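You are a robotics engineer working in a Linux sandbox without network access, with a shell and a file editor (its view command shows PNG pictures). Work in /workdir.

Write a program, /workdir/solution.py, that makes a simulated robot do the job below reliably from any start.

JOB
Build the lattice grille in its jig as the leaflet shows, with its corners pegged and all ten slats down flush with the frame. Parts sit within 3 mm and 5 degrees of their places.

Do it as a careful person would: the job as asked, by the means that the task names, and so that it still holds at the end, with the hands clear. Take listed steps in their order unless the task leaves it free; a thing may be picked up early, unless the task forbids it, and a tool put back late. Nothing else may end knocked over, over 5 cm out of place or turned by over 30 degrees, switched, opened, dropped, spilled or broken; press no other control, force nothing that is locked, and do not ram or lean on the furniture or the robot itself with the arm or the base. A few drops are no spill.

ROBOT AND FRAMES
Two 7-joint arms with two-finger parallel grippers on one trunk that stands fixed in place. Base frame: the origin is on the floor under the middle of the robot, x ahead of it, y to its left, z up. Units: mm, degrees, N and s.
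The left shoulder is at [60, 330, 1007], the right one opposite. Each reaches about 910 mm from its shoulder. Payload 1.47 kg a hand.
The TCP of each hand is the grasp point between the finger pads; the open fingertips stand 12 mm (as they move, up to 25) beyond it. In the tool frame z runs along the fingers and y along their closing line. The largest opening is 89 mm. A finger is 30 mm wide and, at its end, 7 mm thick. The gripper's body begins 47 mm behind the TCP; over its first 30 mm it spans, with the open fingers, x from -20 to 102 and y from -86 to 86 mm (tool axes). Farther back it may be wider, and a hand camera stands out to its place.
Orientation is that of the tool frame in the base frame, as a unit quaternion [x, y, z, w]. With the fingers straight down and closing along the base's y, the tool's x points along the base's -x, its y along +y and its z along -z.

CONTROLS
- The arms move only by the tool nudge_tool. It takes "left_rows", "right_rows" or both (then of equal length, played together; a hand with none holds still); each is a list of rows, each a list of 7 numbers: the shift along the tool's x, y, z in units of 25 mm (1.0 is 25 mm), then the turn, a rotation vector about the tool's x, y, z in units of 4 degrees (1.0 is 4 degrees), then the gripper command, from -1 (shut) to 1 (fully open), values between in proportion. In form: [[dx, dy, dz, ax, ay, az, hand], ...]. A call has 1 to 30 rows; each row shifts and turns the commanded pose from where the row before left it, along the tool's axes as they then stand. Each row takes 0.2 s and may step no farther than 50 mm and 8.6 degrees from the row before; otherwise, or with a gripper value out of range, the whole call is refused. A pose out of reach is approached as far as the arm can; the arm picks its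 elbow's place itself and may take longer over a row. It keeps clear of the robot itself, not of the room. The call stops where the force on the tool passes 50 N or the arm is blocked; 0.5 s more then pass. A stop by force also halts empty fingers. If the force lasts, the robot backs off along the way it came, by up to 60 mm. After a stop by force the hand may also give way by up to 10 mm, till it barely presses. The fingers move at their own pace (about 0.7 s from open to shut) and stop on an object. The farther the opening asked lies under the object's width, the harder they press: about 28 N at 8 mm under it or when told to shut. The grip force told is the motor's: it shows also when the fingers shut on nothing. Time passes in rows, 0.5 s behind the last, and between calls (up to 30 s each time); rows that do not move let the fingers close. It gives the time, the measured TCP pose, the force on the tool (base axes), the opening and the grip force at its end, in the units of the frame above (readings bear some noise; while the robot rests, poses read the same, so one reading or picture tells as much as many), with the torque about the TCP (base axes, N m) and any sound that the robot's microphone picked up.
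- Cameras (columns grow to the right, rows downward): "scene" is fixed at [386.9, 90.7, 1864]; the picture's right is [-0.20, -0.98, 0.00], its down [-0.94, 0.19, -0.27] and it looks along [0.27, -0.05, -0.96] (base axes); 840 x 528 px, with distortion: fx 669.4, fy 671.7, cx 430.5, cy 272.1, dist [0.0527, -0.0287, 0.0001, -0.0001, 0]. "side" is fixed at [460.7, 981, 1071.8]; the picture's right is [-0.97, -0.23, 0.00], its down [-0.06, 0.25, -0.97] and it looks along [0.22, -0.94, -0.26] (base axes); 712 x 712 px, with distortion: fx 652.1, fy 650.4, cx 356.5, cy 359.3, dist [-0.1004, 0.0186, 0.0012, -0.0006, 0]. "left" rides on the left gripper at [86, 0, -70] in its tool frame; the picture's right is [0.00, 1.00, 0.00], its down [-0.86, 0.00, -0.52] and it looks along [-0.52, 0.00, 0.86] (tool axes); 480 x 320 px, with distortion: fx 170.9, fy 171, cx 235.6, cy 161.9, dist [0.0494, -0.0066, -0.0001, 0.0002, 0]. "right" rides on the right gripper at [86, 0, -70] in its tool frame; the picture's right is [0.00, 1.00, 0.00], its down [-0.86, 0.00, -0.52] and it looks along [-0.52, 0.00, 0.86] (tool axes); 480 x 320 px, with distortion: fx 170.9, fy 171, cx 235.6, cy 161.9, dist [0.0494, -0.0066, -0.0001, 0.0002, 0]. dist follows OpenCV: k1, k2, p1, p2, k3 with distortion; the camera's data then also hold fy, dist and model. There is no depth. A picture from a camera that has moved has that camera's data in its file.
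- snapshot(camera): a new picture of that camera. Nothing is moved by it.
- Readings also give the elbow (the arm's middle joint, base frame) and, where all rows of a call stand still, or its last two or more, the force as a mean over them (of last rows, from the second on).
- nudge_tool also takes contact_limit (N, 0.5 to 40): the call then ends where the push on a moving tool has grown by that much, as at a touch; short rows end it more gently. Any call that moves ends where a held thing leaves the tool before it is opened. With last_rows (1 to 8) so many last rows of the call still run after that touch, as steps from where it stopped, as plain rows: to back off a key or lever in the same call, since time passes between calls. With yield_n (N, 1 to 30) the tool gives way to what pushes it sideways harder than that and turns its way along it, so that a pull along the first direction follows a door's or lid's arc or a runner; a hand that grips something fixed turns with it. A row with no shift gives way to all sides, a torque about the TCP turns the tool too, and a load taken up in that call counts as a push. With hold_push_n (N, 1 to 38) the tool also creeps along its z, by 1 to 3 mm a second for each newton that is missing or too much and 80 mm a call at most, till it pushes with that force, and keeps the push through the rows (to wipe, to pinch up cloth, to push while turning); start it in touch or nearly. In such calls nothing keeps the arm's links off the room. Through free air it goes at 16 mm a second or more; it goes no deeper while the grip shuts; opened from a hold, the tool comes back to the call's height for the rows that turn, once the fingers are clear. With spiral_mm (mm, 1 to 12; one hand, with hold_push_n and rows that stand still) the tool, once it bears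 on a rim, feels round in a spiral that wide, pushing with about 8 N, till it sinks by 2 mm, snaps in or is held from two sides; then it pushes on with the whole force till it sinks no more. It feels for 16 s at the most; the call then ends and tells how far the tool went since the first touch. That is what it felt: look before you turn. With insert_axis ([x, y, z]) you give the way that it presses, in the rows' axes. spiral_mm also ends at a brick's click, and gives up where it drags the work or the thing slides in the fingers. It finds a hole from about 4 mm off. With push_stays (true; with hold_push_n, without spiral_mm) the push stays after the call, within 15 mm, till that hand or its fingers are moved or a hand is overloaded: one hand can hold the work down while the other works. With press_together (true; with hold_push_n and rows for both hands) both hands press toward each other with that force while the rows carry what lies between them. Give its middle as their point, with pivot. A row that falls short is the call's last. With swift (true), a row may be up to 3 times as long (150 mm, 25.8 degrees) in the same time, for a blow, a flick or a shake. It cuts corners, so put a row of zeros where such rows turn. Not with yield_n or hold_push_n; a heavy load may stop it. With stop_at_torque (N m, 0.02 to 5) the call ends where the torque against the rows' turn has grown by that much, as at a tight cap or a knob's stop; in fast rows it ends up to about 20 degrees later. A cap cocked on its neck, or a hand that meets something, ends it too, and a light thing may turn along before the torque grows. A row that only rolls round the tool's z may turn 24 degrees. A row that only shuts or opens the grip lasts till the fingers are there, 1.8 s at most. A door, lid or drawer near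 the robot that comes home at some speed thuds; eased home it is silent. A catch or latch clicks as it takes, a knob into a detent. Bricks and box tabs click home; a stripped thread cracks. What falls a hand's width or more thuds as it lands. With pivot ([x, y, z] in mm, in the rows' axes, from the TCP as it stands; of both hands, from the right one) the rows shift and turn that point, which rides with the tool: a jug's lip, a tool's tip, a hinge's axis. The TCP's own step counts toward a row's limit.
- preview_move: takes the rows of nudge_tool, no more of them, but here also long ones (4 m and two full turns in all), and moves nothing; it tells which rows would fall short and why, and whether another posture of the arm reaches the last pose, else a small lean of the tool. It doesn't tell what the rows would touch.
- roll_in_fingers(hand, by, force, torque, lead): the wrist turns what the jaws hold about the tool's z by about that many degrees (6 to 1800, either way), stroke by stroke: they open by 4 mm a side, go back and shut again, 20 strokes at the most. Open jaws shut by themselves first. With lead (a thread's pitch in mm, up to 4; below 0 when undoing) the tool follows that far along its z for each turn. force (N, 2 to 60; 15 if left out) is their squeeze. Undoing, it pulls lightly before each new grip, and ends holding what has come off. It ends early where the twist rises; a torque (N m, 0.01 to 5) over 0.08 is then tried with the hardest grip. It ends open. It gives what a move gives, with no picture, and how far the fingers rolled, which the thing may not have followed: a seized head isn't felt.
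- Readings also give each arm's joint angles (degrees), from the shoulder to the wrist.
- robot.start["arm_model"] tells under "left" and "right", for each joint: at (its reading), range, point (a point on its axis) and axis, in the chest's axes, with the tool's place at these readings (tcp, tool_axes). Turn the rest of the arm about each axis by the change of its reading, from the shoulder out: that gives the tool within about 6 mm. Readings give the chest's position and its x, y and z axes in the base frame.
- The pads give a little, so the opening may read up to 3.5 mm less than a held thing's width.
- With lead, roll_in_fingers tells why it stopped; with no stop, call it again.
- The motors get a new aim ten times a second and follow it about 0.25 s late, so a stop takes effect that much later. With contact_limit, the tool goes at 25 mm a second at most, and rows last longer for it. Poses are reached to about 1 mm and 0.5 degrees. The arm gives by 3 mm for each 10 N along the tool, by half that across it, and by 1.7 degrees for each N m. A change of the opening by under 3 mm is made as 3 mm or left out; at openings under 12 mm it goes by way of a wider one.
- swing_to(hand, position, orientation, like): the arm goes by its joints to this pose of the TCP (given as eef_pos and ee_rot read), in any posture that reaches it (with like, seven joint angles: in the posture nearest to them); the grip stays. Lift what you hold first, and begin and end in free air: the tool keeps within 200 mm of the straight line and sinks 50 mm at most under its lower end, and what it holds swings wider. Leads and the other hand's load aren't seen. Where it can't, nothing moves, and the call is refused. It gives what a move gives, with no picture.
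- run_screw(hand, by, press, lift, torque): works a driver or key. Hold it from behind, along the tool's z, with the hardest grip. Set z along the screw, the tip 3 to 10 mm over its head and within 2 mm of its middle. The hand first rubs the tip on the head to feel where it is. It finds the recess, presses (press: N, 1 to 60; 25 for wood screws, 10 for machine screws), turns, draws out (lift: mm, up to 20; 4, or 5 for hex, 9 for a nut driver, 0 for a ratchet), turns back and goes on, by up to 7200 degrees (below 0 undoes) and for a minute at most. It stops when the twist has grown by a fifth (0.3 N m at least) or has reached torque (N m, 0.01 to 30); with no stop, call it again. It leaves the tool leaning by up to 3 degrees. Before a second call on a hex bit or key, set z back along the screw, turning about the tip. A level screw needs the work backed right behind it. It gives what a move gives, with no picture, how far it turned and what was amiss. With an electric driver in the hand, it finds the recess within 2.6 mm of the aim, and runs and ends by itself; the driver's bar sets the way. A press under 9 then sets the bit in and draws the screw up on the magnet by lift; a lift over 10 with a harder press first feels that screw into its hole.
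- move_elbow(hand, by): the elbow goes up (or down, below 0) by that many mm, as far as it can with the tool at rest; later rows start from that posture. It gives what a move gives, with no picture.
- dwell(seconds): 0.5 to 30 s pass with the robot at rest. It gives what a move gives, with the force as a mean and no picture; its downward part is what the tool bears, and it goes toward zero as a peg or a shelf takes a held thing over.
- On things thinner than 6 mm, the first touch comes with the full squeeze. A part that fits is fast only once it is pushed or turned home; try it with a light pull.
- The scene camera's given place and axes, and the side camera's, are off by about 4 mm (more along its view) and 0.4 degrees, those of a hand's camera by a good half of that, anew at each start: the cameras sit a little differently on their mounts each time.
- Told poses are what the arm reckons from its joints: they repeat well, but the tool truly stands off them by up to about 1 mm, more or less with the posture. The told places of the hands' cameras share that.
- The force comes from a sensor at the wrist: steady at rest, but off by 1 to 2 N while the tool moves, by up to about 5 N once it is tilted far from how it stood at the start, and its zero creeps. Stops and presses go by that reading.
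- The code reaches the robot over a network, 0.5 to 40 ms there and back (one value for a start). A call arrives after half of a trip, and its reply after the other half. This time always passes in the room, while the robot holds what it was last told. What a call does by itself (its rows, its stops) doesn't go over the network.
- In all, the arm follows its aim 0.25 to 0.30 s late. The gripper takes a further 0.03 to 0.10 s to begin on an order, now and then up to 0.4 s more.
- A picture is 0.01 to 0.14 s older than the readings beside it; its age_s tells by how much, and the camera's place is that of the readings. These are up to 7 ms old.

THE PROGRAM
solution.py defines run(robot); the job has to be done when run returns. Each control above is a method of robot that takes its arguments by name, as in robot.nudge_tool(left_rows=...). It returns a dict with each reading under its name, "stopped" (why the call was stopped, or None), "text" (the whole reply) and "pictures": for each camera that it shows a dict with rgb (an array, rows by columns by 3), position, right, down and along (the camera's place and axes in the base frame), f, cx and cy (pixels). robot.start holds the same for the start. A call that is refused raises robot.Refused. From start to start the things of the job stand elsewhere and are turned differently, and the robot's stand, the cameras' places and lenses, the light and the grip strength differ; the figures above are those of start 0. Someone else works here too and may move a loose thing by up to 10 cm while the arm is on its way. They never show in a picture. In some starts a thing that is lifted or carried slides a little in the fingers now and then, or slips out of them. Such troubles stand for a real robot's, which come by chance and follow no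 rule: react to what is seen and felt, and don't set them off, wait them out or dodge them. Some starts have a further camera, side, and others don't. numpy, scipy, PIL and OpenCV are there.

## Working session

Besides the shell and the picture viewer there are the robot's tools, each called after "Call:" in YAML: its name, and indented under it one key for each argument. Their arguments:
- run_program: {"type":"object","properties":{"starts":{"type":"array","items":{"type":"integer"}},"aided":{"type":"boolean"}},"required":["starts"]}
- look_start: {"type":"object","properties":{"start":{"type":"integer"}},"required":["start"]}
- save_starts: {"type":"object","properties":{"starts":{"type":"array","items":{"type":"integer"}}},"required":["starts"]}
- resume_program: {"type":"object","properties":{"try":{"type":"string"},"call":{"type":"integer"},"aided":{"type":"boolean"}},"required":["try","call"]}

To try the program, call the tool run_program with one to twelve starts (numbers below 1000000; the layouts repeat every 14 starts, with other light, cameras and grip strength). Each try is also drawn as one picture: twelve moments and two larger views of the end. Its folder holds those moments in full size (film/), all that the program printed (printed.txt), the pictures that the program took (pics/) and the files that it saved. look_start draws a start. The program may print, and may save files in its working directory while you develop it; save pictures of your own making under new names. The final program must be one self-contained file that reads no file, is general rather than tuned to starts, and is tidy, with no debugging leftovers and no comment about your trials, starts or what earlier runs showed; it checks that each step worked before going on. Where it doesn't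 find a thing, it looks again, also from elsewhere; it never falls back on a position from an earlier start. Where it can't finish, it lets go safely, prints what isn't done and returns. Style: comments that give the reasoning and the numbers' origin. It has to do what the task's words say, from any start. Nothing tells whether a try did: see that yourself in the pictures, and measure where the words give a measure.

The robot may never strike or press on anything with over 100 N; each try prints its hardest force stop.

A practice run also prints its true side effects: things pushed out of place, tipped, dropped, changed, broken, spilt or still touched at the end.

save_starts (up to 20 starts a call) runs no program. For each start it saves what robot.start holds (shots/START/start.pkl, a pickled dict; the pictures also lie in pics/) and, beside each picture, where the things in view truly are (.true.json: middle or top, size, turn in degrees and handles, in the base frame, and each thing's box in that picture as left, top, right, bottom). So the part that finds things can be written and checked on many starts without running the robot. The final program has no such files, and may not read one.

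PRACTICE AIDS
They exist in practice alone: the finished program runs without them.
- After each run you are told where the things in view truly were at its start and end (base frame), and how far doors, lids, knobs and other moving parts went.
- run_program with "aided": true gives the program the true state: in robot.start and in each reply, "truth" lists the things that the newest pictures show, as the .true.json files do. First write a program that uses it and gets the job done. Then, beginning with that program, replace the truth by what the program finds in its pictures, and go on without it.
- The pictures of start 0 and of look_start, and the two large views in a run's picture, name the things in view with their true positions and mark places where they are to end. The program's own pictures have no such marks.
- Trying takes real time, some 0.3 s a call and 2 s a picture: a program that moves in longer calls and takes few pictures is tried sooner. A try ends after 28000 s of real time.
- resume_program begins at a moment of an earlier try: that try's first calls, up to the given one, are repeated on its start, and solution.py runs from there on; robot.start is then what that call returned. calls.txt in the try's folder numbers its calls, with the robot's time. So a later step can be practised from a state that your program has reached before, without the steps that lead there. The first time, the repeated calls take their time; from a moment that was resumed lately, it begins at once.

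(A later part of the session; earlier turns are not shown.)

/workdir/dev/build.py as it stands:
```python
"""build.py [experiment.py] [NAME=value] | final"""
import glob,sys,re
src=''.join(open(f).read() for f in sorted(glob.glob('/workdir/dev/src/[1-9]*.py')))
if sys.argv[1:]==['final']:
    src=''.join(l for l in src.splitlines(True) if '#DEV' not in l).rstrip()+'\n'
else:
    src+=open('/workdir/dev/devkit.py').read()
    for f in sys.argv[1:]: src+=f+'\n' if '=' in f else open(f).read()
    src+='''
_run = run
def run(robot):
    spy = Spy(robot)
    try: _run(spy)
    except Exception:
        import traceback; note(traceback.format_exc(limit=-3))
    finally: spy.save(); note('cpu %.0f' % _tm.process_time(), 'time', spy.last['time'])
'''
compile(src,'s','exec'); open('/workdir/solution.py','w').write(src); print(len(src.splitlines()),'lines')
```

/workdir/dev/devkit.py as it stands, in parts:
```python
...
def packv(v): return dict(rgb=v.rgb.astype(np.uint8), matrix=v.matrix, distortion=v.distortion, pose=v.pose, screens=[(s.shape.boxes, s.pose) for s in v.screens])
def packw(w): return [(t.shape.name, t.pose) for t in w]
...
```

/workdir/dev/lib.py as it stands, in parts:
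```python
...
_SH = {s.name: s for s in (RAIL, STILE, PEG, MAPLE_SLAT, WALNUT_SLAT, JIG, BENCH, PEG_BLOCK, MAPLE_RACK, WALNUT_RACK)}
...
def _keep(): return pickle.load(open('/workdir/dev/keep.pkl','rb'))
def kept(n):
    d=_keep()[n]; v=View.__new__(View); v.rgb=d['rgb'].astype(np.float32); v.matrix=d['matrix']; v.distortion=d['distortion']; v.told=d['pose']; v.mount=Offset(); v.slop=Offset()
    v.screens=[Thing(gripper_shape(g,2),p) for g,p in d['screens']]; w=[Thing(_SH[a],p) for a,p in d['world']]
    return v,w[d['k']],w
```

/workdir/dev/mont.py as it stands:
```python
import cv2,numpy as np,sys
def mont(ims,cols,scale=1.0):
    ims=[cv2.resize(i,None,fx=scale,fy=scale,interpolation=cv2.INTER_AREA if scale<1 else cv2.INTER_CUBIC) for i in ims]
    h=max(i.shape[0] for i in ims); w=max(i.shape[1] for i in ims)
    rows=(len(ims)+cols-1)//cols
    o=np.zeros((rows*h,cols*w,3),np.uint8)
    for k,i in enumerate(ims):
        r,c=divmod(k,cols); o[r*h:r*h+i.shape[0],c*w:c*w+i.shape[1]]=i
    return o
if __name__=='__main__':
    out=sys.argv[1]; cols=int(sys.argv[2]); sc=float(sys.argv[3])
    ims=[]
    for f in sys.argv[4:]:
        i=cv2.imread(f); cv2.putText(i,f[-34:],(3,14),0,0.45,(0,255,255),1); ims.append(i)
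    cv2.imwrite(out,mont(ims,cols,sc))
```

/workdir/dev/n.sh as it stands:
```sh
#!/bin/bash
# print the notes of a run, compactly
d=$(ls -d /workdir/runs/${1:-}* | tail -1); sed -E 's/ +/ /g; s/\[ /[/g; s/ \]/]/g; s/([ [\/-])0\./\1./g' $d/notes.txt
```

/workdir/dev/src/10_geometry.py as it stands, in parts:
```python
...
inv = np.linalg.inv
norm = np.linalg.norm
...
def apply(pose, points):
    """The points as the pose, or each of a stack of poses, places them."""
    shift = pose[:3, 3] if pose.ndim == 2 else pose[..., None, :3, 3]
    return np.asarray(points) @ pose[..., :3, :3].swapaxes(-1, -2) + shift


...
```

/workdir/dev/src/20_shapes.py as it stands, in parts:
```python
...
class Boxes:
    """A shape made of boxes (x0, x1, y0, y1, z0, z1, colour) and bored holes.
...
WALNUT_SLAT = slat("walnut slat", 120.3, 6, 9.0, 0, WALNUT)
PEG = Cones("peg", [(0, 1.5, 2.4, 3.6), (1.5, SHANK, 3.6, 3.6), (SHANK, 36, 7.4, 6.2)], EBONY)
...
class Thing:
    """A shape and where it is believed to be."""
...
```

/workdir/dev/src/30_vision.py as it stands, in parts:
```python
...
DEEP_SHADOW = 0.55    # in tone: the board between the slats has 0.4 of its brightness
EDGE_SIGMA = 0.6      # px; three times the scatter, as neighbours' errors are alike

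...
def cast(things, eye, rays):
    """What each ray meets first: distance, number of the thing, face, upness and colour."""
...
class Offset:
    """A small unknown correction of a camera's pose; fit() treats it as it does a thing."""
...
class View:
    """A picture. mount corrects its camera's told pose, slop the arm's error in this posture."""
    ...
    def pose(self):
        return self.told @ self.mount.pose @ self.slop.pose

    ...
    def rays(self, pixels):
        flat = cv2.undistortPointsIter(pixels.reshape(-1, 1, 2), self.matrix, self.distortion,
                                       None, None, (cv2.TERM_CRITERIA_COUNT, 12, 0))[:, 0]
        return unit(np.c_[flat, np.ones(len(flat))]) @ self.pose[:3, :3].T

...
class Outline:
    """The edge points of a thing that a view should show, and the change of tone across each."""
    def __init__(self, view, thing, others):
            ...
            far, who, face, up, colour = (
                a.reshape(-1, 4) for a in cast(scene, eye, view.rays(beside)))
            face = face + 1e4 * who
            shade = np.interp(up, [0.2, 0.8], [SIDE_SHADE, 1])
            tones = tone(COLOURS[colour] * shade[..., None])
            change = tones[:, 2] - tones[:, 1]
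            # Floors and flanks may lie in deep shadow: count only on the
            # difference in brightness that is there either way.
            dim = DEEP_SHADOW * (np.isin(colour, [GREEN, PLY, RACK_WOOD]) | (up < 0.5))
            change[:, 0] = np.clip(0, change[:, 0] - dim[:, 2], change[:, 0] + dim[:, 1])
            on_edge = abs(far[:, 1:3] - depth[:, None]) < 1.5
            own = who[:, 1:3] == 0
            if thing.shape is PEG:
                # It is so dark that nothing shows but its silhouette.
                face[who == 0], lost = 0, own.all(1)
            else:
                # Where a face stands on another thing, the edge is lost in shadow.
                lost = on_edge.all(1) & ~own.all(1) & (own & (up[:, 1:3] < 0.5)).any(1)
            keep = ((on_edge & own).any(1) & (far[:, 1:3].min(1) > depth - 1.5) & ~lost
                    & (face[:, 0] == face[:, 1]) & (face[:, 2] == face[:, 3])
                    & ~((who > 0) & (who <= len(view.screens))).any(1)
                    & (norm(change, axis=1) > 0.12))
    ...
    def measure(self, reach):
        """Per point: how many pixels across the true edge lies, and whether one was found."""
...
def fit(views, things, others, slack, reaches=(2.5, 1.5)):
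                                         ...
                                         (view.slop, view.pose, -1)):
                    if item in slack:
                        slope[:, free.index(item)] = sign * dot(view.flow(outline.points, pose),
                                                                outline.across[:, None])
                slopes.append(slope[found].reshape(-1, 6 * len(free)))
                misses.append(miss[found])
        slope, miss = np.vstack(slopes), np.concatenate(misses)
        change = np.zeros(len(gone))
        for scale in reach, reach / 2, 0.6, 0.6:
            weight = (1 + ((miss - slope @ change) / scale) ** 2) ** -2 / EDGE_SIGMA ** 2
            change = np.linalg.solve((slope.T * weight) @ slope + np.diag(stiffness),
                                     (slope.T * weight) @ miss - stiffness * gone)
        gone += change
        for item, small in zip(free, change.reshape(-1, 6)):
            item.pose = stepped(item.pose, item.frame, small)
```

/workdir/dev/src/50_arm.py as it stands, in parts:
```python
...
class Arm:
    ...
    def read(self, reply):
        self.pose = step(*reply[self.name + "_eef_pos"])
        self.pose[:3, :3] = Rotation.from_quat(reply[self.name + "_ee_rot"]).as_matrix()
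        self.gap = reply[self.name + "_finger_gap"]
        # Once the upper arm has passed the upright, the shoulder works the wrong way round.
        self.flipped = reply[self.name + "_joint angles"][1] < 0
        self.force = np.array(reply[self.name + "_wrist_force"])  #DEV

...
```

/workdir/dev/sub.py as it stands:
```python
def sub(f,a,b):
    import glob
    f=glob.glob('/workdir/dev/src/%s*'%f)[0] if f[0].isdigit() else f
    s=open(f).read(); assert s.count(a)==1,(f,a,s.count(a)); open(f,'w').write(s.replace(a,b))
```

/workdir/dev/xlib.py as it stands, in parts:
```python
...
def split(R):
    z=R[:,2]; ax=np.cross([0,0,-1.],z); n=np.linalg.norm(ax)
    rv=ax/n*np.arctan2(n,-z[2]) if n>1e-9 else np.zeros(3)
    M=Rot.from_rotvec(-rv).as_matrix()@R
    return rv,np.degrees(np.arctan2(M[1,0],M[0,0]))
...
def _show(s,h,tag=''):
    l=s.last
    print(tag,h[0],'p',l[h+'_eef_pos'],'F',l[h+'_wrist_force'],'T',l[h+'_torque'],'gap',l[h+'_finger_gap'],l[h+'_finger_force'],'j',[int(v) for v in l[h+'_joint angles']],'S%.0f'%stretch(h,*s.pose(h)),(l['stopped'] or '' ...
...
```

Call:
run_program:
  starts: [5,6]
  aided: true

```text
start 5: the program ran to its end; ended at 1006 s after 677 calls; force stops 0; side effects: none; picture: runs/016_start5/film.png
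truly, at the start (base frame, mm): long frame rail middle [673.0, 220.0, 754.0], turned -6.0 degrees; short frame stile middle [802.0, -318.0, 754.0], turned -79.0 degrees; long frame rail middle [695.0, 284.0, 754.0], turned -2.0 degrees; short frame stile middle [923.0, -288.0, 754.0], turned -78.0 degrees; maple slat middle [538.0, -257.0, 758.0], turned -88.0 degrees; maple slat middle [576.0, -256.0, 758.0], turned -88.0 degrees; maple slat middle [614.0, -255.0, 758.0], turned -88.0 degrees; maple slat middle [652.0, -254.0, 758.0], turned -88.0 degrees; maple slat middle [690.0, -253.0, 758.0], turned -88.0 degrees; maple slat middle [728.0, -252.0, 758.0], turned -88.0 degrees; walnut slat middle [644.0, 460.0, 758.0], turned 5.0 degrees; walnut slat middle [648.0, 422.0, 758.0], turned 5.0 degrees; walnut slat middle [651.0, 385.0, 758.0], turned 5.0 degrees; walnut slat middle [655.0, 347.0, 758.0], turned 5.0 degrees; corner peg middle [564.0, 28.0, 761.0], turned -99.0 degrees; corner peg middle [557.0, -17.0, 761.0], turned -99.0 degrees
truly, at the end (base frame, mm): long frame rail middle [827.0, 20.0, 763.0], turned 90.0 degrees; short frame stile middle [735.0, 145.0, 763.0], turned -180.0 degrees; long frame rail middle [643.0, 20.0, 763.0], turned -90.0 degrees; short frame stile middle [735.0, -105.0, 763.0], turned 0.0 degrees; maple slat middle [735.0, 104.0, 765.0], turned 0.0 degrees; maple slat middle [735.0, -63.0, 765.0], turned -180.0 degrees; maple slat middle [735.0, -30.0, 765.0], turned 0.0 degrees; maple slat middle [735.0, 4.0, 765.0], turned 0.0 degrees; maple slat middle [735.0, 37.0, 765.0], turned -180.0 degrees; maple slat middle [735.0, 70.0, 765.0], turned -180.0 degrees; walnut slat middle [785.0, 21.0, 765.0], turned -90.0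 degrees; walnut slat middle [751.0, 20.0, 765.0], turned -90.0 degrees; walnut slat middle [718.0, 20.0, 765.0], turned -90.0 degrees; walnut slat middle [684.0, 20.0, 765.0], turned -90.0 degrees; corner peg middle [643.0, 145.0, 771.0], turned -180.0 degrees; corner peg middle [643.0, -105.0, 771.0], turned -176.0 degrees

start 6: the program ran to its end; ended at 960 s after 644 calls; force stops 0; side effects: none; picture: runs/016_start6/film.png
truly, at the start (base frame, mm): long frame rail middle [711.0, 219.0, 754.0], turned -2.0 degrees; short frame stile middle [823.0, -298.0, 754.0], turned -91.0 degrees; long frame rail middle [715.0, 267.0, 754.0], turned -1.0 degrees; short frame stile middle [884.0, -247.0, 754.0], turned -93.0 degrees; maple slat middle [563.0, -263.0, 758.0], turned -98.0 degrees; maple slat middle [600.0, -268.0, 758.0], turned -98.0 degrees; maple slat middle [638.0, -274.0, 758.0], turned -98.0 degrees; maple slat middle [676.0, -279.0, 758.0], turned -98.0 degrees; maple slat middle [713.0, -284.0, 758.0], turned -98.0 degrees; maple slat middle [751.0, -289.0, 758.0], turned -98.0 degrees; walnut slat middle [717.0, 448.0, 758.0], turned 11.0 degrees; walnut slat middle [724.0, 411.0, 758.0], turned 11.0 degrees; walnut slat middle [731.0, 374.0, 758.0], turned 11.0 degrees; walnut slat middle [739.0, 337.0, 758.0], turned 11.0 degrees; corner peg middle [561.0, 62.0, 761.0], turned -91.0 degrees; corner peg middle [560.0, 16.0, 761.0], turned -91.0 degrees
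truly, at the end (base frame, mm): long frame rail middle [826.0, 19.0, 763.0], turned 90.0 degrees; short frame stile middle [734.0, 145.0, 763.0], turned 180.0 degrees; long frame rail middle [643.0, 20.0, 763.0], turned -90.0 degrees; short frame stile middle [734.0, -105.0, 763.0], turned 0.0 degrees; maple slat middle [735.0, 103.0, 765.0], turned 0.0 degrees; maple slat middle [734.0, -64.0, 765.0], turned 180.0 degrees; maple slat middle [734.0, -31.0, 765.0], turned 0.0 degrees; maple slat middle [735.0, 3.0, 765.0], turned 180.0 degrees; maple slat middle [734.0, 36.0, 765.0], turned 180.0 degrees; maple slat middle [735.0, 70.0, 765.0], turned 180.0 degrees; walnut slat middle [784.0, 19.0, 765.0], turned -90.0 degrees; walnut slat middle [751.0, 20.0, 765.0], turned -90.0 degrees; walnut slat middle [718.0, 20.0, 765.0], turned -90.0 degrees; walnut slat middle [684.0, 20.0, 765.0], turned -90.0 degrees; corner peg middle [643.0, 145.0, 771.0], turned -180.0 degrees; corner peg middle [643.0, -105.0, 771.0], turned -178.0 degrees
```

```bash
cd /workdir; dev/n.sh 016_start6 | grep 'swung\|SHORT'; dev/n.sh 016_start6 | grep -v 'sight\|gap\|check' | cut -c1-130 | awk -F'[][]' '$2>=165 && $2<=240 || $2>=290 && $2<=370 || $2>=490'; dev/n.sh 016_start5 | tail -4
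```

```text
[165] held [-.89 -. .98 1.51 -.12 .25] #36 106/.99/.30 #37 77/1.00/.10
[170] held [.18 .19 .06 -.02 .01 -.01] #38 107/.99/.30 #39 129/.76/.12
[170] above [.34 .05 16.7 .1 -.21 .26]
[175] held [-.25 -.03 -.26 .12 -.02 -.06] #40 105/1.00/.27 #41 136/.71/.11
[175] dipped [.27 .28 8.91 .2 -.25 .12] [-.1 -.3 -.5]
[181] placed [-.31 -.13 -.2 .03 -.01 -.15] #42 168/.93/.24 #43 165/.84/.14 true[.13 .8 -.12] y0 t0
[181] pick right q0 s0 t1 p25 r-0 d10 1.5
[192] seat peg right tilt .0
[197] held [1.67 -.27 .49 .2 .05 -.] #46 23/1.00/.17 #47 45/1.00/.15
[202] above [.25 -.05 27.32 .12 .33 .15]
[207] dipped [.21 -.27 19.38 -.36 .04 .21] [-.6 . -.2]
[213] placed [-.69 -.7 -.48 .01 .8 .] #48 13/.92/.34 #49 21/.95/.29 true[-266.15 122.4 -9.84] y-91 t0
[213] pick left q0 s0 t1 p20 r0 d10 1.0
[223] seat peg left tilt .0
[228] held [1.05 .3 .33 .3 .15 .02] #52 30/1.00/.08 #53 40/1.00/.09
[233] above [-.19 .32 27.32 -.22 .02 -.35]
[238] dipped [-.66 -.13 18.69 -.29 .1 -.35] [.2 .1 .]
[290] held [.64 .11 -.68 .38 .3 -.] #64 39/1.00/.08 #65 47/.81/.13
[295] above [-.46 -.22 26.1 -. -.03 -.05]
[300] dipped [.1 -.02 18.76 -.02 -.05 -.03] [.1 -.1 .4]
[306] placed [-.01 .66 .02 -.01 .9 -.] #66 24/.92/.24 #67 39/.95/.30 true[-.14 -.04 -.34] y-180 t0
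[306] pick left q0 s0 t-1 p25 r-0 d13 1.5
[316] seat maple slat left tilt .0
[321] held [-.02 .02 .2 .03 -.02 -.14] #70 55/.93/.32 #71 137/.90/.19
[326] held [.47 .24 -.36 .1 -.02 -.22] #72 53/.98/.25 #73 194/.80/.16
[326] above [-.19 -1.22 26.81 .11 .03 .06]
[331] held [-.36 -.02 -.46 .01 .04 .08] #74 55/.96/.23 #75 142/.75/.16
[331] dipped [-.1 -.34 19.18 -.05 -.01 -.] [. .3 -.2]
[337] placed [-.12 .1 .11 -.03 -.04 -.05] #76 133/.83/.26 #77 196/.84/.22 true[-.38 .27 -.43] y0 t0
[337] pick right q0 s0 t1 p20 r0 d13 1.0
[348] seat maple slat right tilt .0
[353] held [.88 -.74 .69 -. -.17 .14] #80 53/.98/.20 #81 58/.84/.14
[358] held [.02 -.08 -.62 -.05 .01 .14] #82 52/.98/.13 #83 171/.61/.25
[358] above [-.41 -.87 26.31 -.34 -.02 .09]
[363] held [-.03 .11 -.06 -.03 .04 .1] #84 53/.98/.09 #85 174/.56/.22
[363] dipped [.31 -.38 19.04 .22 -.2 .03] [-.5 -.3 -.2]
[369] placed [.09 .13 -.21 -. .01 -.21] #86 133/.85/.15 #87 158/.75/.11 true[-.34 .43 -.11] y180 t0
[369] pick right q0 s0 t1 p15 r-0 d13 .5
[493] placed [-.69 -.41 -.04 -.01 -. -.41] #126 150/.82/.16 #127 145/.90/.14 true[.49 .57 -.28] y180 t0
[493] pick left q0 s0 t1 p10 r0 d12 .0
[503] seat walnut slat left tilt .0
[508] held [-.02 1.15 .95 -. -.2 -.07] #130 64/.52/.84 #131 49/.90/.07
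[513] held [.8 .04 -.51 .03 .25 -.22] #132 64/.48/.49 #133 109/.68/.25
[513] above [.62 -.02 26.62 -.2 .2 .]
[518] held [-.56 -.45 -.7 .01 -.31 .01] #134 58/.45/.38 #135 61/.92/.08
[518] dipped [-.07 -.38 17.53 . -.6 -.07] [.1 -.3 -.2]
[519] STOP row 6 ( touch
[524] placed [-.24 -.95 .32 . .02 -.24] #136 133/.65/.21 #137 50/.52/.12 true[-.18 .4 -.64] y-90 t0
[524] pick left q0 s0 t1 p10 r0 d12 .0
[535] seat walnut slat left tilt .0
[540] held [-.94 .7 .45 .07 .38 .11] #140 66/.73/.67 #141 111/.99/.16
[545] held [.1 -.37 -.38 .03 -.24 .02] #142 66/.50/.28 #143 69/.84/.09
[545] above [.62 -.54 25.77 .08 -.08 .14]
[547] STOP row 5 ( touch
[550] held [.04 -.16 .09 .01 .14 .09] #144 66/.50/.17 #145 90/.87/.07
[550] dipped [.2 -.26 22.68 .11 .09 .06] [-.1 . -.2]
[554] held [-.22 .11 .29 .03 -.01 .04] #146 66/.50/.22 #147 75/.81/.07
[554] above [-.3 .32 26.93 .17 .06 -.42]
[556] STOP row 5 ( touch
[559] held [-.22 -.2 -.09 -. .01 .02] #148 66/.47/.24 #149 82/.84/.06
[559] dipped [-.81 .14 22.95 .05 .14 .08] [-.1 -.4 .]
[563] held [.35 .17 -.73 .02 -.11 -.04] #150 66/.47/.11 #151 70/.87/.08
[563] above [.99 .18 26.63 .14 -.06 .01]
[565] STOP row 5 ( touch
[568] held [.19 -.23 .52 .01 -.06 -.05] #152 61/.44/.15 #153 90/.84/.07
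[568] dipped [1.01 .35 23.01 .06 -.03 .13] [. -.2 .1]
[572] held [-.39 .34 -.36 . -.17 .] #154 60/.48/.37 #155 73/.85/.09
[572] above [-.49 -.28 26.79 .03 -.24 -.52]
[577] held [.7 -.07 .56 .01 .43 -.04] #156 63/.49/.23 #157 84/.70/.11
[577] dipped [-.34 -.45 19.78 -.1 .54 .02] [.2 -.3 -.2]
[578] STOP row 7 ( touch
[583] placed [-.35 .08 .02 . .22 -.21] #158 120/.61/.17 #159 85/.80/.14 true[-.61 -.65 -.34] y-90 t0
[583] pick left q0 s-1 t1 p20 r0 d12 2.6
[593] seat walnut slat left tilt .0
[598] held [-.62 .73 .68 .02 .07 .01] #162 58/.67/.64 #163 131/.93/.10
[603] held [-.49 .01 -.99 .07 .19 -.14] #164 61/.43/.32 #165 206/.76/.23
[603] above [-.59 .81 25.8 -.09 .33 .16]
[608] held [-.29 -.18 -.16 .11 -.2 .22] #166 71/.48/.21 #167 219/.79/.21
[608] dipped [.12 .23 19.25 .4 -.21 -.16] [.2 -.4 .]
[609] STOP row 7 ( touch
[614] placed [-.22 -.09 -.17 .01 -.02 -.18] #168 104/.65/.17 #169 133/.89/.11 true[.16 -.56 -.14] y-90 t0
[614] pick left q0 s-1 t1 p20 r0 d12 18.6
[624] seat walnut slat left tilt 8.0
[629] held [-.36 1.16 1.38 -.01 .05 .01] #172 69/.57/.47 #173 210/.81/.14
[634] held [-.06 .3 -1.32 .05 .15 -.19] #174 63/.41/.71 #175 239/.82/.19
[634] above [-.5 .38 25.35 7.08 .33 -.03]
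[639] held [-.09 -.06 .02 .05 -.12 -.01] #176 71/.46/.77 #177 158/.80/.16
[639] dipped [.06 .61 19.3 6.96 -.02 -.09] [1.6 .1 -.1]
[644] placed [.25 -.61 -.14 .01 .07 -.01] #178 159/.66/.26 #179 139/.92/.14 true[-.72 -.05 -.18] y-90 t1
[644] cpu 76 time 959.5
[672] dipped [.19 .41 18.47 7.98 .04 -.15] [-.3 .2 .1]
[677] placed [-.29 -.1 -2.57 -. 1.18 .19] #187 125/.70/.25 #188 5/.80/.10 true[.07 2.1 2.65] y-90 t0
[677] == checkpoint 677 built 18
[677] cpu 80 time 1005.6
```

```bash
cd /workdir/dev; cat > keep.py <<'E'
import atexit
_K={}; _show=show
def show(view,things,others,tag=''):
    r=_show(view,things,others,tag); _K[show.n]=dict(view=packv(view),world=packw(others),k=others.index(things[0])); return r
atexit.register(lambda:_pk.dump(_K,open('/workdir/dev/keep.pkl','wb')))
E
python - <<'E'
s=open('lib.py').read(); s=s[:s.index('def kept')]+'''def unv(d):
    v=View.__new__(View); v.rgb=d['rgb'].astype(np.float32); v.matrix=d['matrix']; v.distortion=d['distortion']; v.told=d['pose']; v.mount=Offset(); v.slop=Offset()
    v.screens=[Thing(Boxes('gripper',b),p) for b,p in d['screens']]; return v
def unw(w): return [Thing(_SH[a],p) for a,p in w]
def kept(n):
    d=_keep()[n]; w=unw(d['world']); return unv(d['view']),w[d['k']],w
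'''
open('lib.py','w').write(s)
E
python replay.py 016_start6 keep.py; cat > t8.py <<'E'
from lib import *
import lib
S=collections.defaultdict(list); N='green oak soak ply blue maple walnut rack pine ebony hole'.split()
for n in lib._keep():
    v,t,w=kept(n); o=Outline(v,t,w)
    if len(o)<8: continue
    m,f=o.measure(2.5); eye=v.pose[:3,3]
    far,who,face,up,col=(a.reshape(-1,2) for a in cast([t]+[x for x in w if x is not t],eye,v.rays(o.pixels[:,None]+o.across[:,None]*np.array([[-.05],[.05]]))))
    mm=apply(inv(v.pose),o.points)[:,2]/v.matrix[0,0]
    for i in np.flatnonzero(f&(abs(m)<2)):
        on=(abs(far[i]-norm(o.points[i]-eye))<1.5)&(who[i]==0)
        k=int(up[i].argmax()) if on.all() else int(on.argmax())
        S[t.shape.name,'top' if up[i,k]>.5 else 'side','crease' if on.all() else N[col[i,1-k]]+('' if up[i,1-k]>.5 else '-side')].append((m[i]*(2*k-1)*mm[i],m[i]*(2*k-1)))
for k in sorted(S):
    a=np.array(S[k])
    if len(a)>150: print(*k,len(a),'inset mm',np.percentile(a[:,0],[20,50,80]),'px %.2f'%np.median(a[:,1]))
E
python t8.py
```

```text
maple slat side green 322 inset mm [-0.17  0.14  0.45] px 0.10
maple slat side oak 162 inset mm [-0.11  0.24  0.75] px 0.17
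maple slat side oak-side 344 inset mm [0.02 0.22 0.51] px 0.16
maple slat side ply 241 inset mm [0.03 0.66 1.17] px 0.46
maple slat top crease 1038 inset mm [-0.39 -0.11  0.06] px -0.09
maple slat top green 816 inset mm [-0.04  0.05  0.17] px 0.05
maple slat top oak 300 inset mm [0.04 0.13 0.29] px 0.16
maple slat top oak-side 321 inset mm [-0.23 -0.1   0.03] px -0.07
maple slat top ply 1331 inset mm [0.04 0.14 0.26] px 0.19
maple slat top rack 803 inset mm [0.05 0.17 0.32] px 0.19
peg side green 226 inset mm [-0.32 -0.07  0.04] px -0.07
rail side green 187 inset mm [0.05 0.29 0.54] px 0.23
rail top crease 982 inset mm [-0.26  0.    0.2 ] px 0.00
rail top green 1125 inset mm [-0.02  0.13  0.26] px 0.13
rail top oak-side 276 inset mm [-0.14  0.01  0.12] px 0.01
rail top ply 741 inset mm [-0.07  0.12  0.25] px 0.15
stile side green 192 inset mm [-0.09  0.13  0.45] px 0.11
stile top crease 1079 inset mm [-0.25 -0.05  0.13] px -0.05
stile top green 607 inset mm [-0.1   0.03  0.14] px 0.03
stile top oak-side 197 inset mm [-0.13  0.03  0.18] px 0.03
stile top ply 640 inset mm [0.08 0.2  0.34] px 0.23
walnut slat side green 284 inset mm [-0.14  0.08  0.26] px 0.04
walnut slat side maple-side 225 inset mm [-0.72  0.01  0.76] px 0.01
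walnut slat top crease 869 inset mm [-0.21 -0.    0.17] px -0.00
walnut slat top green 829 inset mm [-0.08  0.12  0.72] px 0.13
walnut slat top maple 195 inset mm [-0.25 -0.03  0.21] px -0.04
walnut slat top oak-side 211 inset mm [-0.29 -0.03  0.35] px -0.03
walnut slat top ply 726 inset mm [0.06 0.25 0.77] px 0.34
```

```bash
cd /workdir/dev; python - <<'E'
from sub import sub
sub('30','''            dim = DEEP_SHADOW * (np.isin(colour, [GREEN, PLY, RACK_WOOD]) | (up < 0.5))
''','''            floor = np.isin(colour, [GREEN, PLY, RACK_WOOD])
            dim = DEEP_SHADOW * (floor | (up < 0.5))
''')
sub('30','''            if thing.shape is PEG:
''','''            if thing.shape is WALNUT_SLAT:
                # Its dark bevel doesn't show against a floor, so there it looks narrower.
                inward = -np.diff(1.0 * floor[:, 1:3]) * across
                pixels = pixels + inward * BEVEL * view.matrix[0, 0] / depth[:, None]
            if thing.shape is PEG:
''')
sub('30','EDGE_SIGMA = 0.6 ','BEVEL = 0.35\nEDGE_SIGMA = 0.6 ')
sub('30','reach / 2, 0.6, 0.6:','reach / 2, 0.75, 0.75:')
E
python replay.py 016_start6 keep.py; python t8.py | grep walnut; ./n.sh 000 | grep 'held\|placed' | tail -28 | cut -c1-130; python build.py final; for s in 5 6; do ./n.sh 016_start$s | grep check | awk '{printf $4":"$6" "}'; echo; done; python build.py "RESUME='016_start6',306" "DROP={'maple':1,'walnut':1}" "TODO=[9,10,11,12,13,8]" e6.py
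```

```text
walnut slat side crease 334 inset mm [-0.22 -0.    0.26] px -0.00
walnut slat side maple-side 217 inset mm [-0.56  0.05  0.71] px 0.03
walnut slat top crease 2435 inset mm [-0.19 -0.01  0.23] px -0.01
walnut slat top maple 193 inset mm [-0.38 -0.12  0.05] px -0.17
walnut slat top oak-side 206 inset mm [-0.29  0.07  0.25] px 0.07
[456] held [-.05 .36 .23 -.07 .09 -.06] #114 56/.93/.20 #115 177/.66/.15
[462] placed [.45 -.03 -.02 .01 -.12 -.61] #116 150/.79/.16 #117 115/.82/.11 true[.21 .74 -.3] y0 t0
[477] held [.77 -.74 .37 .01 -.18 .1] #120 60/.88/.22 #121 80/.79/.19
[482] held [.07 -.17 -.01 -.06 .02 .04] #122 60/.98/.18 #123 150/.87/.18
[487] held [.16 . -.2 -.06 -. .03] #124 60/.98/.19 #125 136/.88/.25
[493] placed [-.68 -.44 -.05 -.01 -. -.41] #126 146/.82/.16 #127 144/.90/.13 true[.46 .61 -.27] y180 t0
[508] held [.07 .92 .7 . -.27 .05] #130 64/.86/.28 #131 49/.94/.13
[513] held [.38 .14 -.54 .04 .25 -.08] #132 65/.74/.25 #133 101/.66/.24
[518] held [-.55 -.2 -.5 .01 -.17 -.13] #134 66/.70/.32 #135 60/.92/.06
[524] placed [-.39 -.82 1.03 . .49 -.16] #136 132/.67/.20 #137 57/.56/.19 true[-.32 .37 -1.35] y-90 t0
[540] held [-.98 .62 .34 .11 .31 .14] #140 66/.82/.27 #141 113/.99/.20
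[545] held [.32 -.05 .08 .03 -.15 -.02] #142 66/.65/.16 #143 70/.83/.08
[550] held [.22 -.11 .27 . .25 .05] #144 66/.62/.18 #145 91/.87/.07
[554] held [-.24 .2 .34 .02 -.02 -.01] #146 63/.63/.13 #147 70/.86/.07
[559] held [.3 -.11 -.19 -.01 -.1 .02] #148 56/.57/.17 #149 82/.87/.07
[563] held [-.05 .05 -.86 .02 -.16 .] #150 61/.61/.21 #151 70/.87/.08
[568] held [.18 -.12 .93 -.01 .2 -.1] #152 55/.56/.12 #153 90/.83/.08
[572] held [-.21 .22 -.53 -.01 -.25 .05] #154 63/.70/.17 #155 75/.84/.09
[577] held [.35 .03 .6 .02 .46 -.12] #156 66/.70/.15 #157 80/.78/.11
[583] placed [-.02 .27 .25 . -.03 -.09] #158 122/.62/.15 #159 78/.79/.12 true[-.81 -.36 -.56] y-90 t0
[598] held [-.69 .51 .64 . .09 .09] #162 58/.81/.21 #163 129/.93/.10
[603] held [-.44 .45 -1. .06 .25 -.18] #164 62/.61/.21 #165 208/.76/.21
[608] held [-.37 -.05 -.25 .12 -.27 .11] #166 63/.57/.13 #167 217/.80/.19
[614] placed [-.4 .05 -.19 .01 .03 -.09] #168 110/.69/.13 #169 129/.88/.14 true[.02 -.71 -.12] y-90 t0
[629] held [-.14 .72 1.42 -.04 .28 .18] #172 69/.81/.28 #173 211/.82/.14
[634] held [-.19 .33 -.89 .1 -.01 -.36] #174 70/.80/.24 #175 239/.82/.19
[639] held [-.05 -.15 -.17 .08 -.15 .06] #176 66/.80/.24 #177 161/.81/.17
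[644] placed [.36 -.56 -.15 -.01 .08 .03] #178 161/.67/.17 #179 140/.94/.14 true[-.78 .06 -.16] y-90 t1
33:0 63:1 94:2 109:2 140:3 153:3 165:3 196:4 227:5 258:6 289:7 320:8 351:9 383:10 414:11 445:12 476:13 507:14 538:15 615:16 646:17 677:18 
33:0 63:1 94:2 125:3 136:3 150:3 181:4 213:5 244:6 275:7 306:8 337:9 369:10 400:11 431:12 462:13 493:14 524:15 583:16 614:17 644:18 
1446 linesTraceback (most recent call last):
  File "/workdir/dev/build.py", line 18, in <module>
    compile(src,'s','exec'); open('/workdir/solution.py','w').write(src); print(len(src.splitlines()),'lines')
    ~~~~~~~^^^^^^^^^^^^^^^^
  File "s", line 1301
    job.survey(job.calibrate())
IndentationError: unexpected indent
```

Call:
resume_program:
  try: "016_start6"
  call: 306
  aided: true

```text
start 6: the program ran to its end; ended at 762 s after 148 calls; force stops 0; side effects: none; picture: runs/017_start6/film.png
truly, at the start (base frame, mm): long frame rail middle [711.0, 219.0, 754.0], turned -2.0 degrees; short frame stile middle [823.0, -298.0, 754.0], turned -91.0 degrees; long frame rail middle [715.0, 267.0, 754.0], turned -1.0 degrees; short frame stile middle [884.0, -247.0, 754.0], turned -93.0 degrees; maple slat middle [563.0, -263.0, 758.0], turned -98.0 degrees; maple slat middle [600.0, -268.0, 758.0], turned -98.0 degrees; maple slat middle [638.0, -274.0, 758.0], turned -98.0 degrees; maple slat middle [676.0, -279.0, 758.0], turned -98.0 degrees; maple slat middle [713.0, -284.0, 758.0], turned -98.0 degrees; maple slat middle [751.0, -289.0, 758.0], turned -98.0 degrees; walnut slat middle [717.0, 448.0, 758.0], turned 11.0 degrees; walnut slat middle [724.0, 411.0, 758.0], turned 11.0 degrees; walnut slat middle [731.0, 374.0, 758.0], turned 11.0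 degrees; walnut slat middle [739.0, 337.0, 758.0], turned 11.0 degrees; corner peg middle [561.0, 62.0, 761.0], turned -91.0 degrees; corner peg middle [560.0, 16.0, 761.0], turned -91.0 degrees
truly, at the end (base frame, mm): long frame rail middle [826.0, 19.0, 763.0], turned 90.0 degrees; short frame stile middle [735.0, 145.0, 763.0], turned 180.0 degrees; long frame rail middle [643.0, 20.0, 763.0], turned -90.0 degrees; short frame stile middle [734.0, -105.0, 763.0], turned 0.0 degrees; maple slat middle [601.0, -136.0, 773.0], turned -73.0 degrees; maple slat middle [674.0, -162.0, 775.0], turned -146.0 degrees; maple slat middle [639.0, -234.0, 758.0], turned -91.0 degrees; maple slat middle [701.0, -250.0, 764.0], turned -110.0 degrees; maple slat middle [726.0, -144.0, 769.0], turned -143.0 degrees; maple slat middle [761.0, -157.0, 769.0], turned -140.0 degrees; walnut slat middle [717.0, 448.0, 758.0], turned 11.0 degrees; walnut slat middle [724.0, 411.0, 758.0], turned 11.0 degrees; walnut slat middle [731.0, 374.0, 758.0], turned 11.0 degrees; walnut slat middle [739.0, 337.0, 758.0], turned 11.0 degrees; corner peg middle [644.0, 145.0, 771.0], turned -180.0 degrees; corner peg middle [643.0, -105.0, 771.0], turned -178.0 degrees
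```

```bash
cd /workdir/dev; ./n.sh | grep -v 'sight\|gap\|pick' | cut -c1-200
```

```text
[13] seat maple slat right tilt .0
[13] TEST DROP maple slat 5 12
[15] the maple slat has slipped from its grip
[18] at [754.0, -162.0, 778.0] [{'name': 'maple slat', 'centre': [754.0, -162.0, 778.0], 'size': [174.0, 8.0, 24.0], 'yaw': -133.0, 'tilt': 52, 'foot_top_z': [753.0, 803.0]}]
[37] seat maple slat right tilt .0
[37] TEST DROP maple slat 5 12
[39] the maple slat has slipped from its grip
[42] at [712.0, -156.0, 778.0] [{'name': 'maple slat', 'centre': [712.0, -156.0, 778.0], 'size': [174.0, 8.0, 24.0], 'yaw': -131.0, 'tilt': 87, 'foot_top_z': [769.0, 787.0]}]
[61] seat maple slat right tilt .0
[61] TEST DROP maple slat 2 12
[63] the maple slat has slipped from its grip
[66] at [700.0, -249.0, 764.0] [{'name': 'maple slat', 'centre': [700.0, -249.0, 764.0], 'size': [174.0, 8.0, 24.0], 'yaw': -110.0, 'tilt': 81, 'foot_top_z': [754.0, 774.0]}]
[85] seat maple slat right tilt .0
[85] TEST DROP maple slat 3 14
[87] the maple slat has slipped from its grip
[90] at [638.0, -234.0, 758.0] [{'name': 'maple slat', 'centre': [638.0, -234.0, 758.0], 'size': [174.0, 8.0, 24.0], 'yaw': -91.0, 'tilt': 90, 'foot_top_z': [754.0, 762.0]}]
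[109] seat maple slat right tilt .0
[109] TEST DROP maple slat 7 12
[111] the maple slat has slipped from its grip
[114] at [676.0, -161.0, 776.0] [{'name': 'maple slat', 'centre': [676.0, -161.0, 776.0], 'size': [174.0, 8.0, 24.0], 'yaw': -146.0, 'tilt': 83, 'foot_top_z': [756.0, 795.0]}]
[133] seat maple slat left tilt .0
[133] TEST DROP maple slat 6 14
[135] the maple slat has slipped from its grip
[138] at [601.0, -136.0, 773.0] [{'name': 'maple slat', 'centre': [601.0, -136.0, 773.0], 'size': [174.0, 8.0, 24.0], 'yaw': -73.0, 'tilt': 100, 'foot_top_z': [767.0, 779.0]}]
[148] cpu 4 time 761.7
```

```bash
cd /workdir/dev; python build.py "RESUME='016_start5',196" "DROP={'peg':1,'walnut':1,'maple':1}" "TODO=[4,5,6,7,14,15,14,15,12,9]" e6.py
```

```text
1446 lines
```

Call:
resume_program:
  try: "016_start5"
  call: 196
  aided: true

```text
start 5: the program ran to its end; ended at 845 s after 254 calls; force stops 0; side effects: none; picture: runs/018_start5/film.png
truly, at the start (base frame, mm): long frame rail middle [673.0, 220.0, 754.0], turned -6.0 degrees; short frame stile middle [802.0, -318.0, 754.0], turned -79.0 degrees; long frame rail middle [695.0, 284.0, 754.0], turned -2.0 degrees; short frame stile middle [923.0, -288.0, 754.0], turned -78.0 degrees; maple slat middle [538.0, -257.0, 758.0], turned -88.0 degrees; maple slat middle [576.0, -256.0, 758.0], turned -88.0 degrees; maple slat middle [614.0, -255.0, 758.0], turned -88.0 degrees; maple slat middle [652.0, -254.0, 758.0], turned -88.0 degrees; maple slat middle [690.0, -253.0, 758.0], turned -88.0 degrees; maple slat middle [728.0, -252.0, 758.0], turned -88.0 degrees; walnut slat middle [644.0, 460.0, 758.0], turned 5.0 degrees; walnut slat middle [648.0, 422.0, 758.0], turned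 5.0 degrees; walnut slat middle [651.0, 385.0, 758.0], turned 5.0 degrees; walnut slat middle [655.0, 347.0, 758.0], turned 5.0 degrees; corner peg middle [564.0, 28.0, 761.0], turned -99.0 degrees; corner peg middle [557.0, -17.0, 761.0], turned -99.0 degrees
truly, at the end (base frame, mm): long frame rail middle [827.0, 20.0, 763.0], turned 90.0 degrees; short frame stile middle [735.0, 144.0, 763.0], turned 180.0 degrees; long frame rail middle [643.0, 20.0, 763.0], turned -90.0 degrees; short frame stile middle [735.0, -105.0, 763.0], turned 0.0 degrees; maple slat middle [594.0, -188.0, 757.0], turned -87.0 degrees; maple slat middle [576.0, -257.0, 758.0], turned -88.0 degrees; maple slat middle [614.0, -256.0, 758.0], turned -88.0 degrees; maple slat middle [652.0, -254.0, 758.0], turned -88.0 degrees; maple slat middle [690.0, -253.0, 758.0], turned -88.0 degrees; maple slat middle [731.0, -208.0, 766.0], turned -107.0 degrees; walnut slat middle [663.0, 355.0, 766.0], turned -17.0 degrees; walnut slat middle [697.0, 49.0, 784.0], turned -89.0 degrees; walnut slat middle [676.0, 222.0, 749.0], turned -19.0 degrees; walnut slat middle [678.0, 118.0, 784.0], turned -60.0 degrees; corner peg middle [611.0, 106.0, 752.0], turned -111.0 degrees; corner peg middle [582.0, -43.0, 758.0], turned -124.0 degrees
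```

```bash
cd /workdir/dev; python build.py "DROP={'peg':1,'walnut':1,'maple':1,'rail':1,'stile':1}" "TODO=[1,1,2,4,7,14,10]" e6.py
```

```text
1445 lines
```

Call:
run_program:
  starts: [7,8]
  aided: true

```text
start 7: the program ran to its end; ended at 424 s after 207 calls; force stops 0; side effects: none; picture: runs/019_start7/film.png
truly, at the start (base frame, mm): long frame rail middle [758.0, 222.0, 754.0], turned -2.0 degrees; short frame stile middle [795.0, -257.0, 754.0], turned -90.0 degrees; long frame rail middle [724.0, 271.0, 754.0], turned 0.0 degrees; short frame stile middle [862.0, -299.0, 754.0], turned -78.0 degrees; maple slat middle [558.0, -287.0, 758.0], turned -91.0 degrees; maple slat middle [596.0, -288.0, 758.0], turned -91.0 degrees; maple slat middle [634.0, -288.0, 758.0], turned -91.0 degrees; maple slat middle [672.0, -289.0, 758.0], turned -91.0 degrees; maple slat middle [710.0, -290.0, 758.0], turned -91.0 degrees; maple slat middle [748.0, -290.0, 758.0], turned -91.0 degrees; walnut slat middle [685.0, 477.0, 758.0], turned 24.0 degrees; walnut slat middle [701.0, 443.0, 758.0], turned 24.0 degrees; walnut slat middle [717.0, 408.0, 758.0], turned 24.0 degrees; walnut slat middle [732.0, 374.0, 758.0], turned 24.0 degrees; corner peg middle [549.0, 120.0, 761.0], turned -79.0 degrees; corner peg middle [557.0, 75.0, 761.0], turned -79.0 degrees
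truly, at the end (base frame, mm): long frame rail middle [710.0, 110.0, 769.0], turned -31.0 degrees; short frame stile middle [780.0, -169.0, 760.0], turned -77.0 degrees; long frame rail middle [681.0, 60.0, 770.0], turned -28.0 degrees; short frame stile middle [862.0, -299.0, 754.0], turned -78.0 degrees; maple slat middle [558.0, -287.0, 758.0], turned -91.0 degrees; maple slat middle [596.0, -288.0, 758.0], turned -91.0 degrees; maple slat middle [634.0, -288.0, 758.0], turned -91.0 degrees; maple slat middle [672.0, -289.0, 758.0], turned -91.0 degrees; maple slat middle [710.0, -290.0, 758.0], turned -91.0 degrees; maple slat middle [746.0, -130.0, 777.0], turned -137.0 degrees; walnut slat middle [685.0, 477.0, 758.0], turned 24.0 degrees; walnut slat middle [701.0, 443.0, 758.0], turned 24.0 degrees; walnut slat middle [717.0, 408.0, 758.0], turned 24.0 degrees; walnut slat middle [724.0, 228.0, 744.0], turned -16.0 degrees; corner peg middle [549.0, 121.0, 761.0], turned -80.0 degrees; corner peg middle [557.0, 76.0, 761.0], turned -79.0 degrees

start 8: the program ran to its end; ended at 410 s after 203 calls; force stops 0; side effects: none; picture: runs/019_start8/film.png
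truly, at the start (base frame, mm): long frame rail middle [702.0, 221.0, 754.0], turned 4.0 degrees; short frame stile middle [798.0, -304.0, 754.0], turned -86.0 degrees; long frame rail middle [705.0, 276.0, 754.0], turned -1.0 degrees; short frame stile middle [861.0, -291.0, 754.0], turned -92.0 degrees; maple slat middle [549.0, -257.0, 758.0], turned -103.0 degrees; maple slat middle [586.0, -265.0, 758.0], turned -103.0 degrees; maple slat middle [623.0, -274.0, 758.0], turned -103.0 degrees; maple slat middle [660.0, -283.0, 758.0], turned -103.0 degrees; maple slat middle [697.0, -292.0, 758.0], turned -103.0 degrees; maple slat middle [734.0, -301.0, 758.0], turned -103.0 degrees; walnut slat middle [688.0, 457.0, 758.0], turned 18.0 degrees; walnut slat middle [700.0, 421.0, 758.0], turned 18.0 degrees; walnut slat middle [712.0, 385.0, 758.0], turned 18.0 degrees; walnut slat middle [724.0, 349.0, 758.0], turned 18.0 degrees; corner peg middle [564.0, 31.0, 761.0], turned -93.0 degrees; corner peg middle [561.0, -15.0, 761.0], turned -93.0 degrees
truly, at the end (base frame, mm): long frame rail middle [700.0, 205.0, 758.0], turned -24.0 degrees; short frame stile middle [794.0, -306.0, 754.0], turned -80.0 degrees; long frame rail middle [687.0, 150.0, 771.0], turned -40.0 degrees; short frame stile middle [861.0, -291.0, 754.0], turned -92.0 degrees; maple slat middle [549.0, -257.0, 758.0], turned -103.0 degrees; maple slat middle [586.0, -265.0, 758.0], turned -103.0 degrees; maple slat middle [623.0, -274.0, 758.0], turned -103.0 degrees; maple slat middle [660.0, -283.0, 758.0], turned -103.0 degrees; maple slat middle [697.0, -292.0, 758.0], turned -104.0 degrees; maple slat middle [707.0, -161.0, 767.0], turned -130.0 degrees; walnut slat middle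 [688.0, 457.0, 758.0], turned 18.0 degrees; walnut slat middle [700.0, 421.0, 758.0], turned 18.0 degrees; walnut slat middle [712.0, 385.0, 758.0], turned 18.0 degrees; walnut slat middle [722.0, 162.0, 783.0], turned 64.0 degrees; corner peg middle [564.0, 31.0, 761.0], turned -94.0 degrees; corner peg middle [561.0, -15.0, 761.0], turned -94.0 degrees
```

```bash
cd /workdir/dev; for r in 018 019_start7 019_start8; do ./n.sh $r | grep -v 'sight\|gap\|pick\|seat\|slipped\|TEST\|touch' | sed "s/'centre.*'yaw'/yaw/" | cut -c1-140; done
```

```text
[19] at [612. -108. 752.] []
[44] at [602. 14. 752.] []
[70] at [582.0, -43.0, 758.0] [{'name': 'corner peg', yaw: -124.0, 'tilt': 0, 'foot_top_z': [740.0, 776.0]}]
[94] at [611.0, 106.0, 752.0] [{'name': 'corner peg', yaw: -111.0, 'tilt': 109, 'foot_top_z': [737.0, 768.0]}]
[119] at [678.0, 118.0, 784.0] [{'name': 'walnut slat', yaw: -60.0, 'tilt': 11, 'foot_top_z': [749.0, 820.0]}]
[145] at [676.0, 222.0, 749.0] [{'name': 'walnut slat', yaw: -19.0, 'tilt': 90, 'foot_top_z': [740.0, 757.0]}]
[170] at [697.0, 49.0, 784.0] [{'name': 'walnut slat', yaw: -89.0, 'tilt': 87, 'foot_top_z': [749.0, 819.0]}]
[194] at [663.0, 355.0, 766.0] [{'name': 'walnut slat', yaw: -17.0, 'tilt': 0, 'foot_top_z': [754.0, 778.0]}]
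[218] at [731.0, -208.0, 766.0] [{'name': 'maple slat', yaw: -107.0, 'tilt': 0, 'foot_top_z': [754.0, 778.0]}]
[241] SHORT left [4.35 3.16 -1.55 .23 -.28 .31] [-157.6, -22.8, 109.8, 116.6, 25.1, 58.3, -18.1]
[242] swung left [-42.6, 7.8, .1, 119.0, -.2, 53.1, .2] [.57 -.02 -.1 .11 .04 -.05]
[244] at [594.0, -188.0, 757.0] [{'name': 'maple slat', yaw: -87.0, 'tilt': 90, 'foot_top_z': [740.0, 774.0]}]
[254] cpu 6 time 845.3
[33] heights [748.57 749.07]
[33] jig [734.79 19.03 740.02 -. . .03] [array([-1.43, -.11, 3.21, .04, .04, .14]), array([-.6 , .07, 1.16, -.16, -.07, .05])]
[49] at [740.0, 147.0, 773.0] [{'name': 'long frame rail', yaw: -61.0, 'tilt': 93, 'foot_top_z': [748.0, 798.0]}]
[73] at [710.0, 110.0, 769.0] [{'name': 'long frame rail', yaw: -31.0, 'tilt': 3, 'foot_top_z': [749.0, 790.0]}]
[97] at [780.0, -169.0, 760.0] [{'name': 'short frame stile', yaw: -77.0, 'tilt': 5, 'foot_top_z': [738.0, 783.0]}]
[122] at [600. 14. 752.] []
[147] at [564. 52. 752.] []
[173] at [724.0, 228.0, 744.0] [{'name': 'walnut slat', yaw: -16.0, 'tilt': 90, 'foot_top_z': [740.0, 748.0]}]
[197] at [746.0, -130.0, 777.0] [{'name': 'maple slat', yaw: -137.0, 'tilt': 83, 'foot_top_z': [740.0, 813.0]}]
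[207] cpu 16 time 423.5
[33] heights [748.67 749.27]
[33] jig [734.1 19.2 740.17 -. . -.06] [array([.89, -1.37, -2.1 , -.18, -.13, .05]), array([-.15, -.17, .31, -.04, -.13, -.01])]
[49] at [673.0, 170.0, 769.0] [{'name': 'long frame rail', yaw: -47.0, 'tilt': 28, 'foot_top_z': [749.0, 789.0]}]
[73] at [700.0, 205.0, 758.0] [{'name': 'long frame rail', yaw: -24.0, 'tilt': 95, 'foot_top_z': [739.0, 777.0]}]
[97] at [794.0, -306.0, 754.0] [{'name': 'short frame stile', yaw: -80.0, 'tilt': 0, 'foot_top_z': [740.0, 768.0]}]
[121] at [664. -102. 752.] []
[145] at [582. 76. 752.] []
[169] at [688.0, 457.0, 758.0] [{'name': 'walnut slat', yaw: 18.0, 'tilt': 0, 'foot_top_z': [746.0, 770.0]}]
[193] at [707.0, -161.0, 767.0] [{'name': 'maple slat', yaw: -130.0, 'tilt': 94, 'foot_top_z': [749.0, 784.0]}]
[203] cpu 16 time 409.9
```

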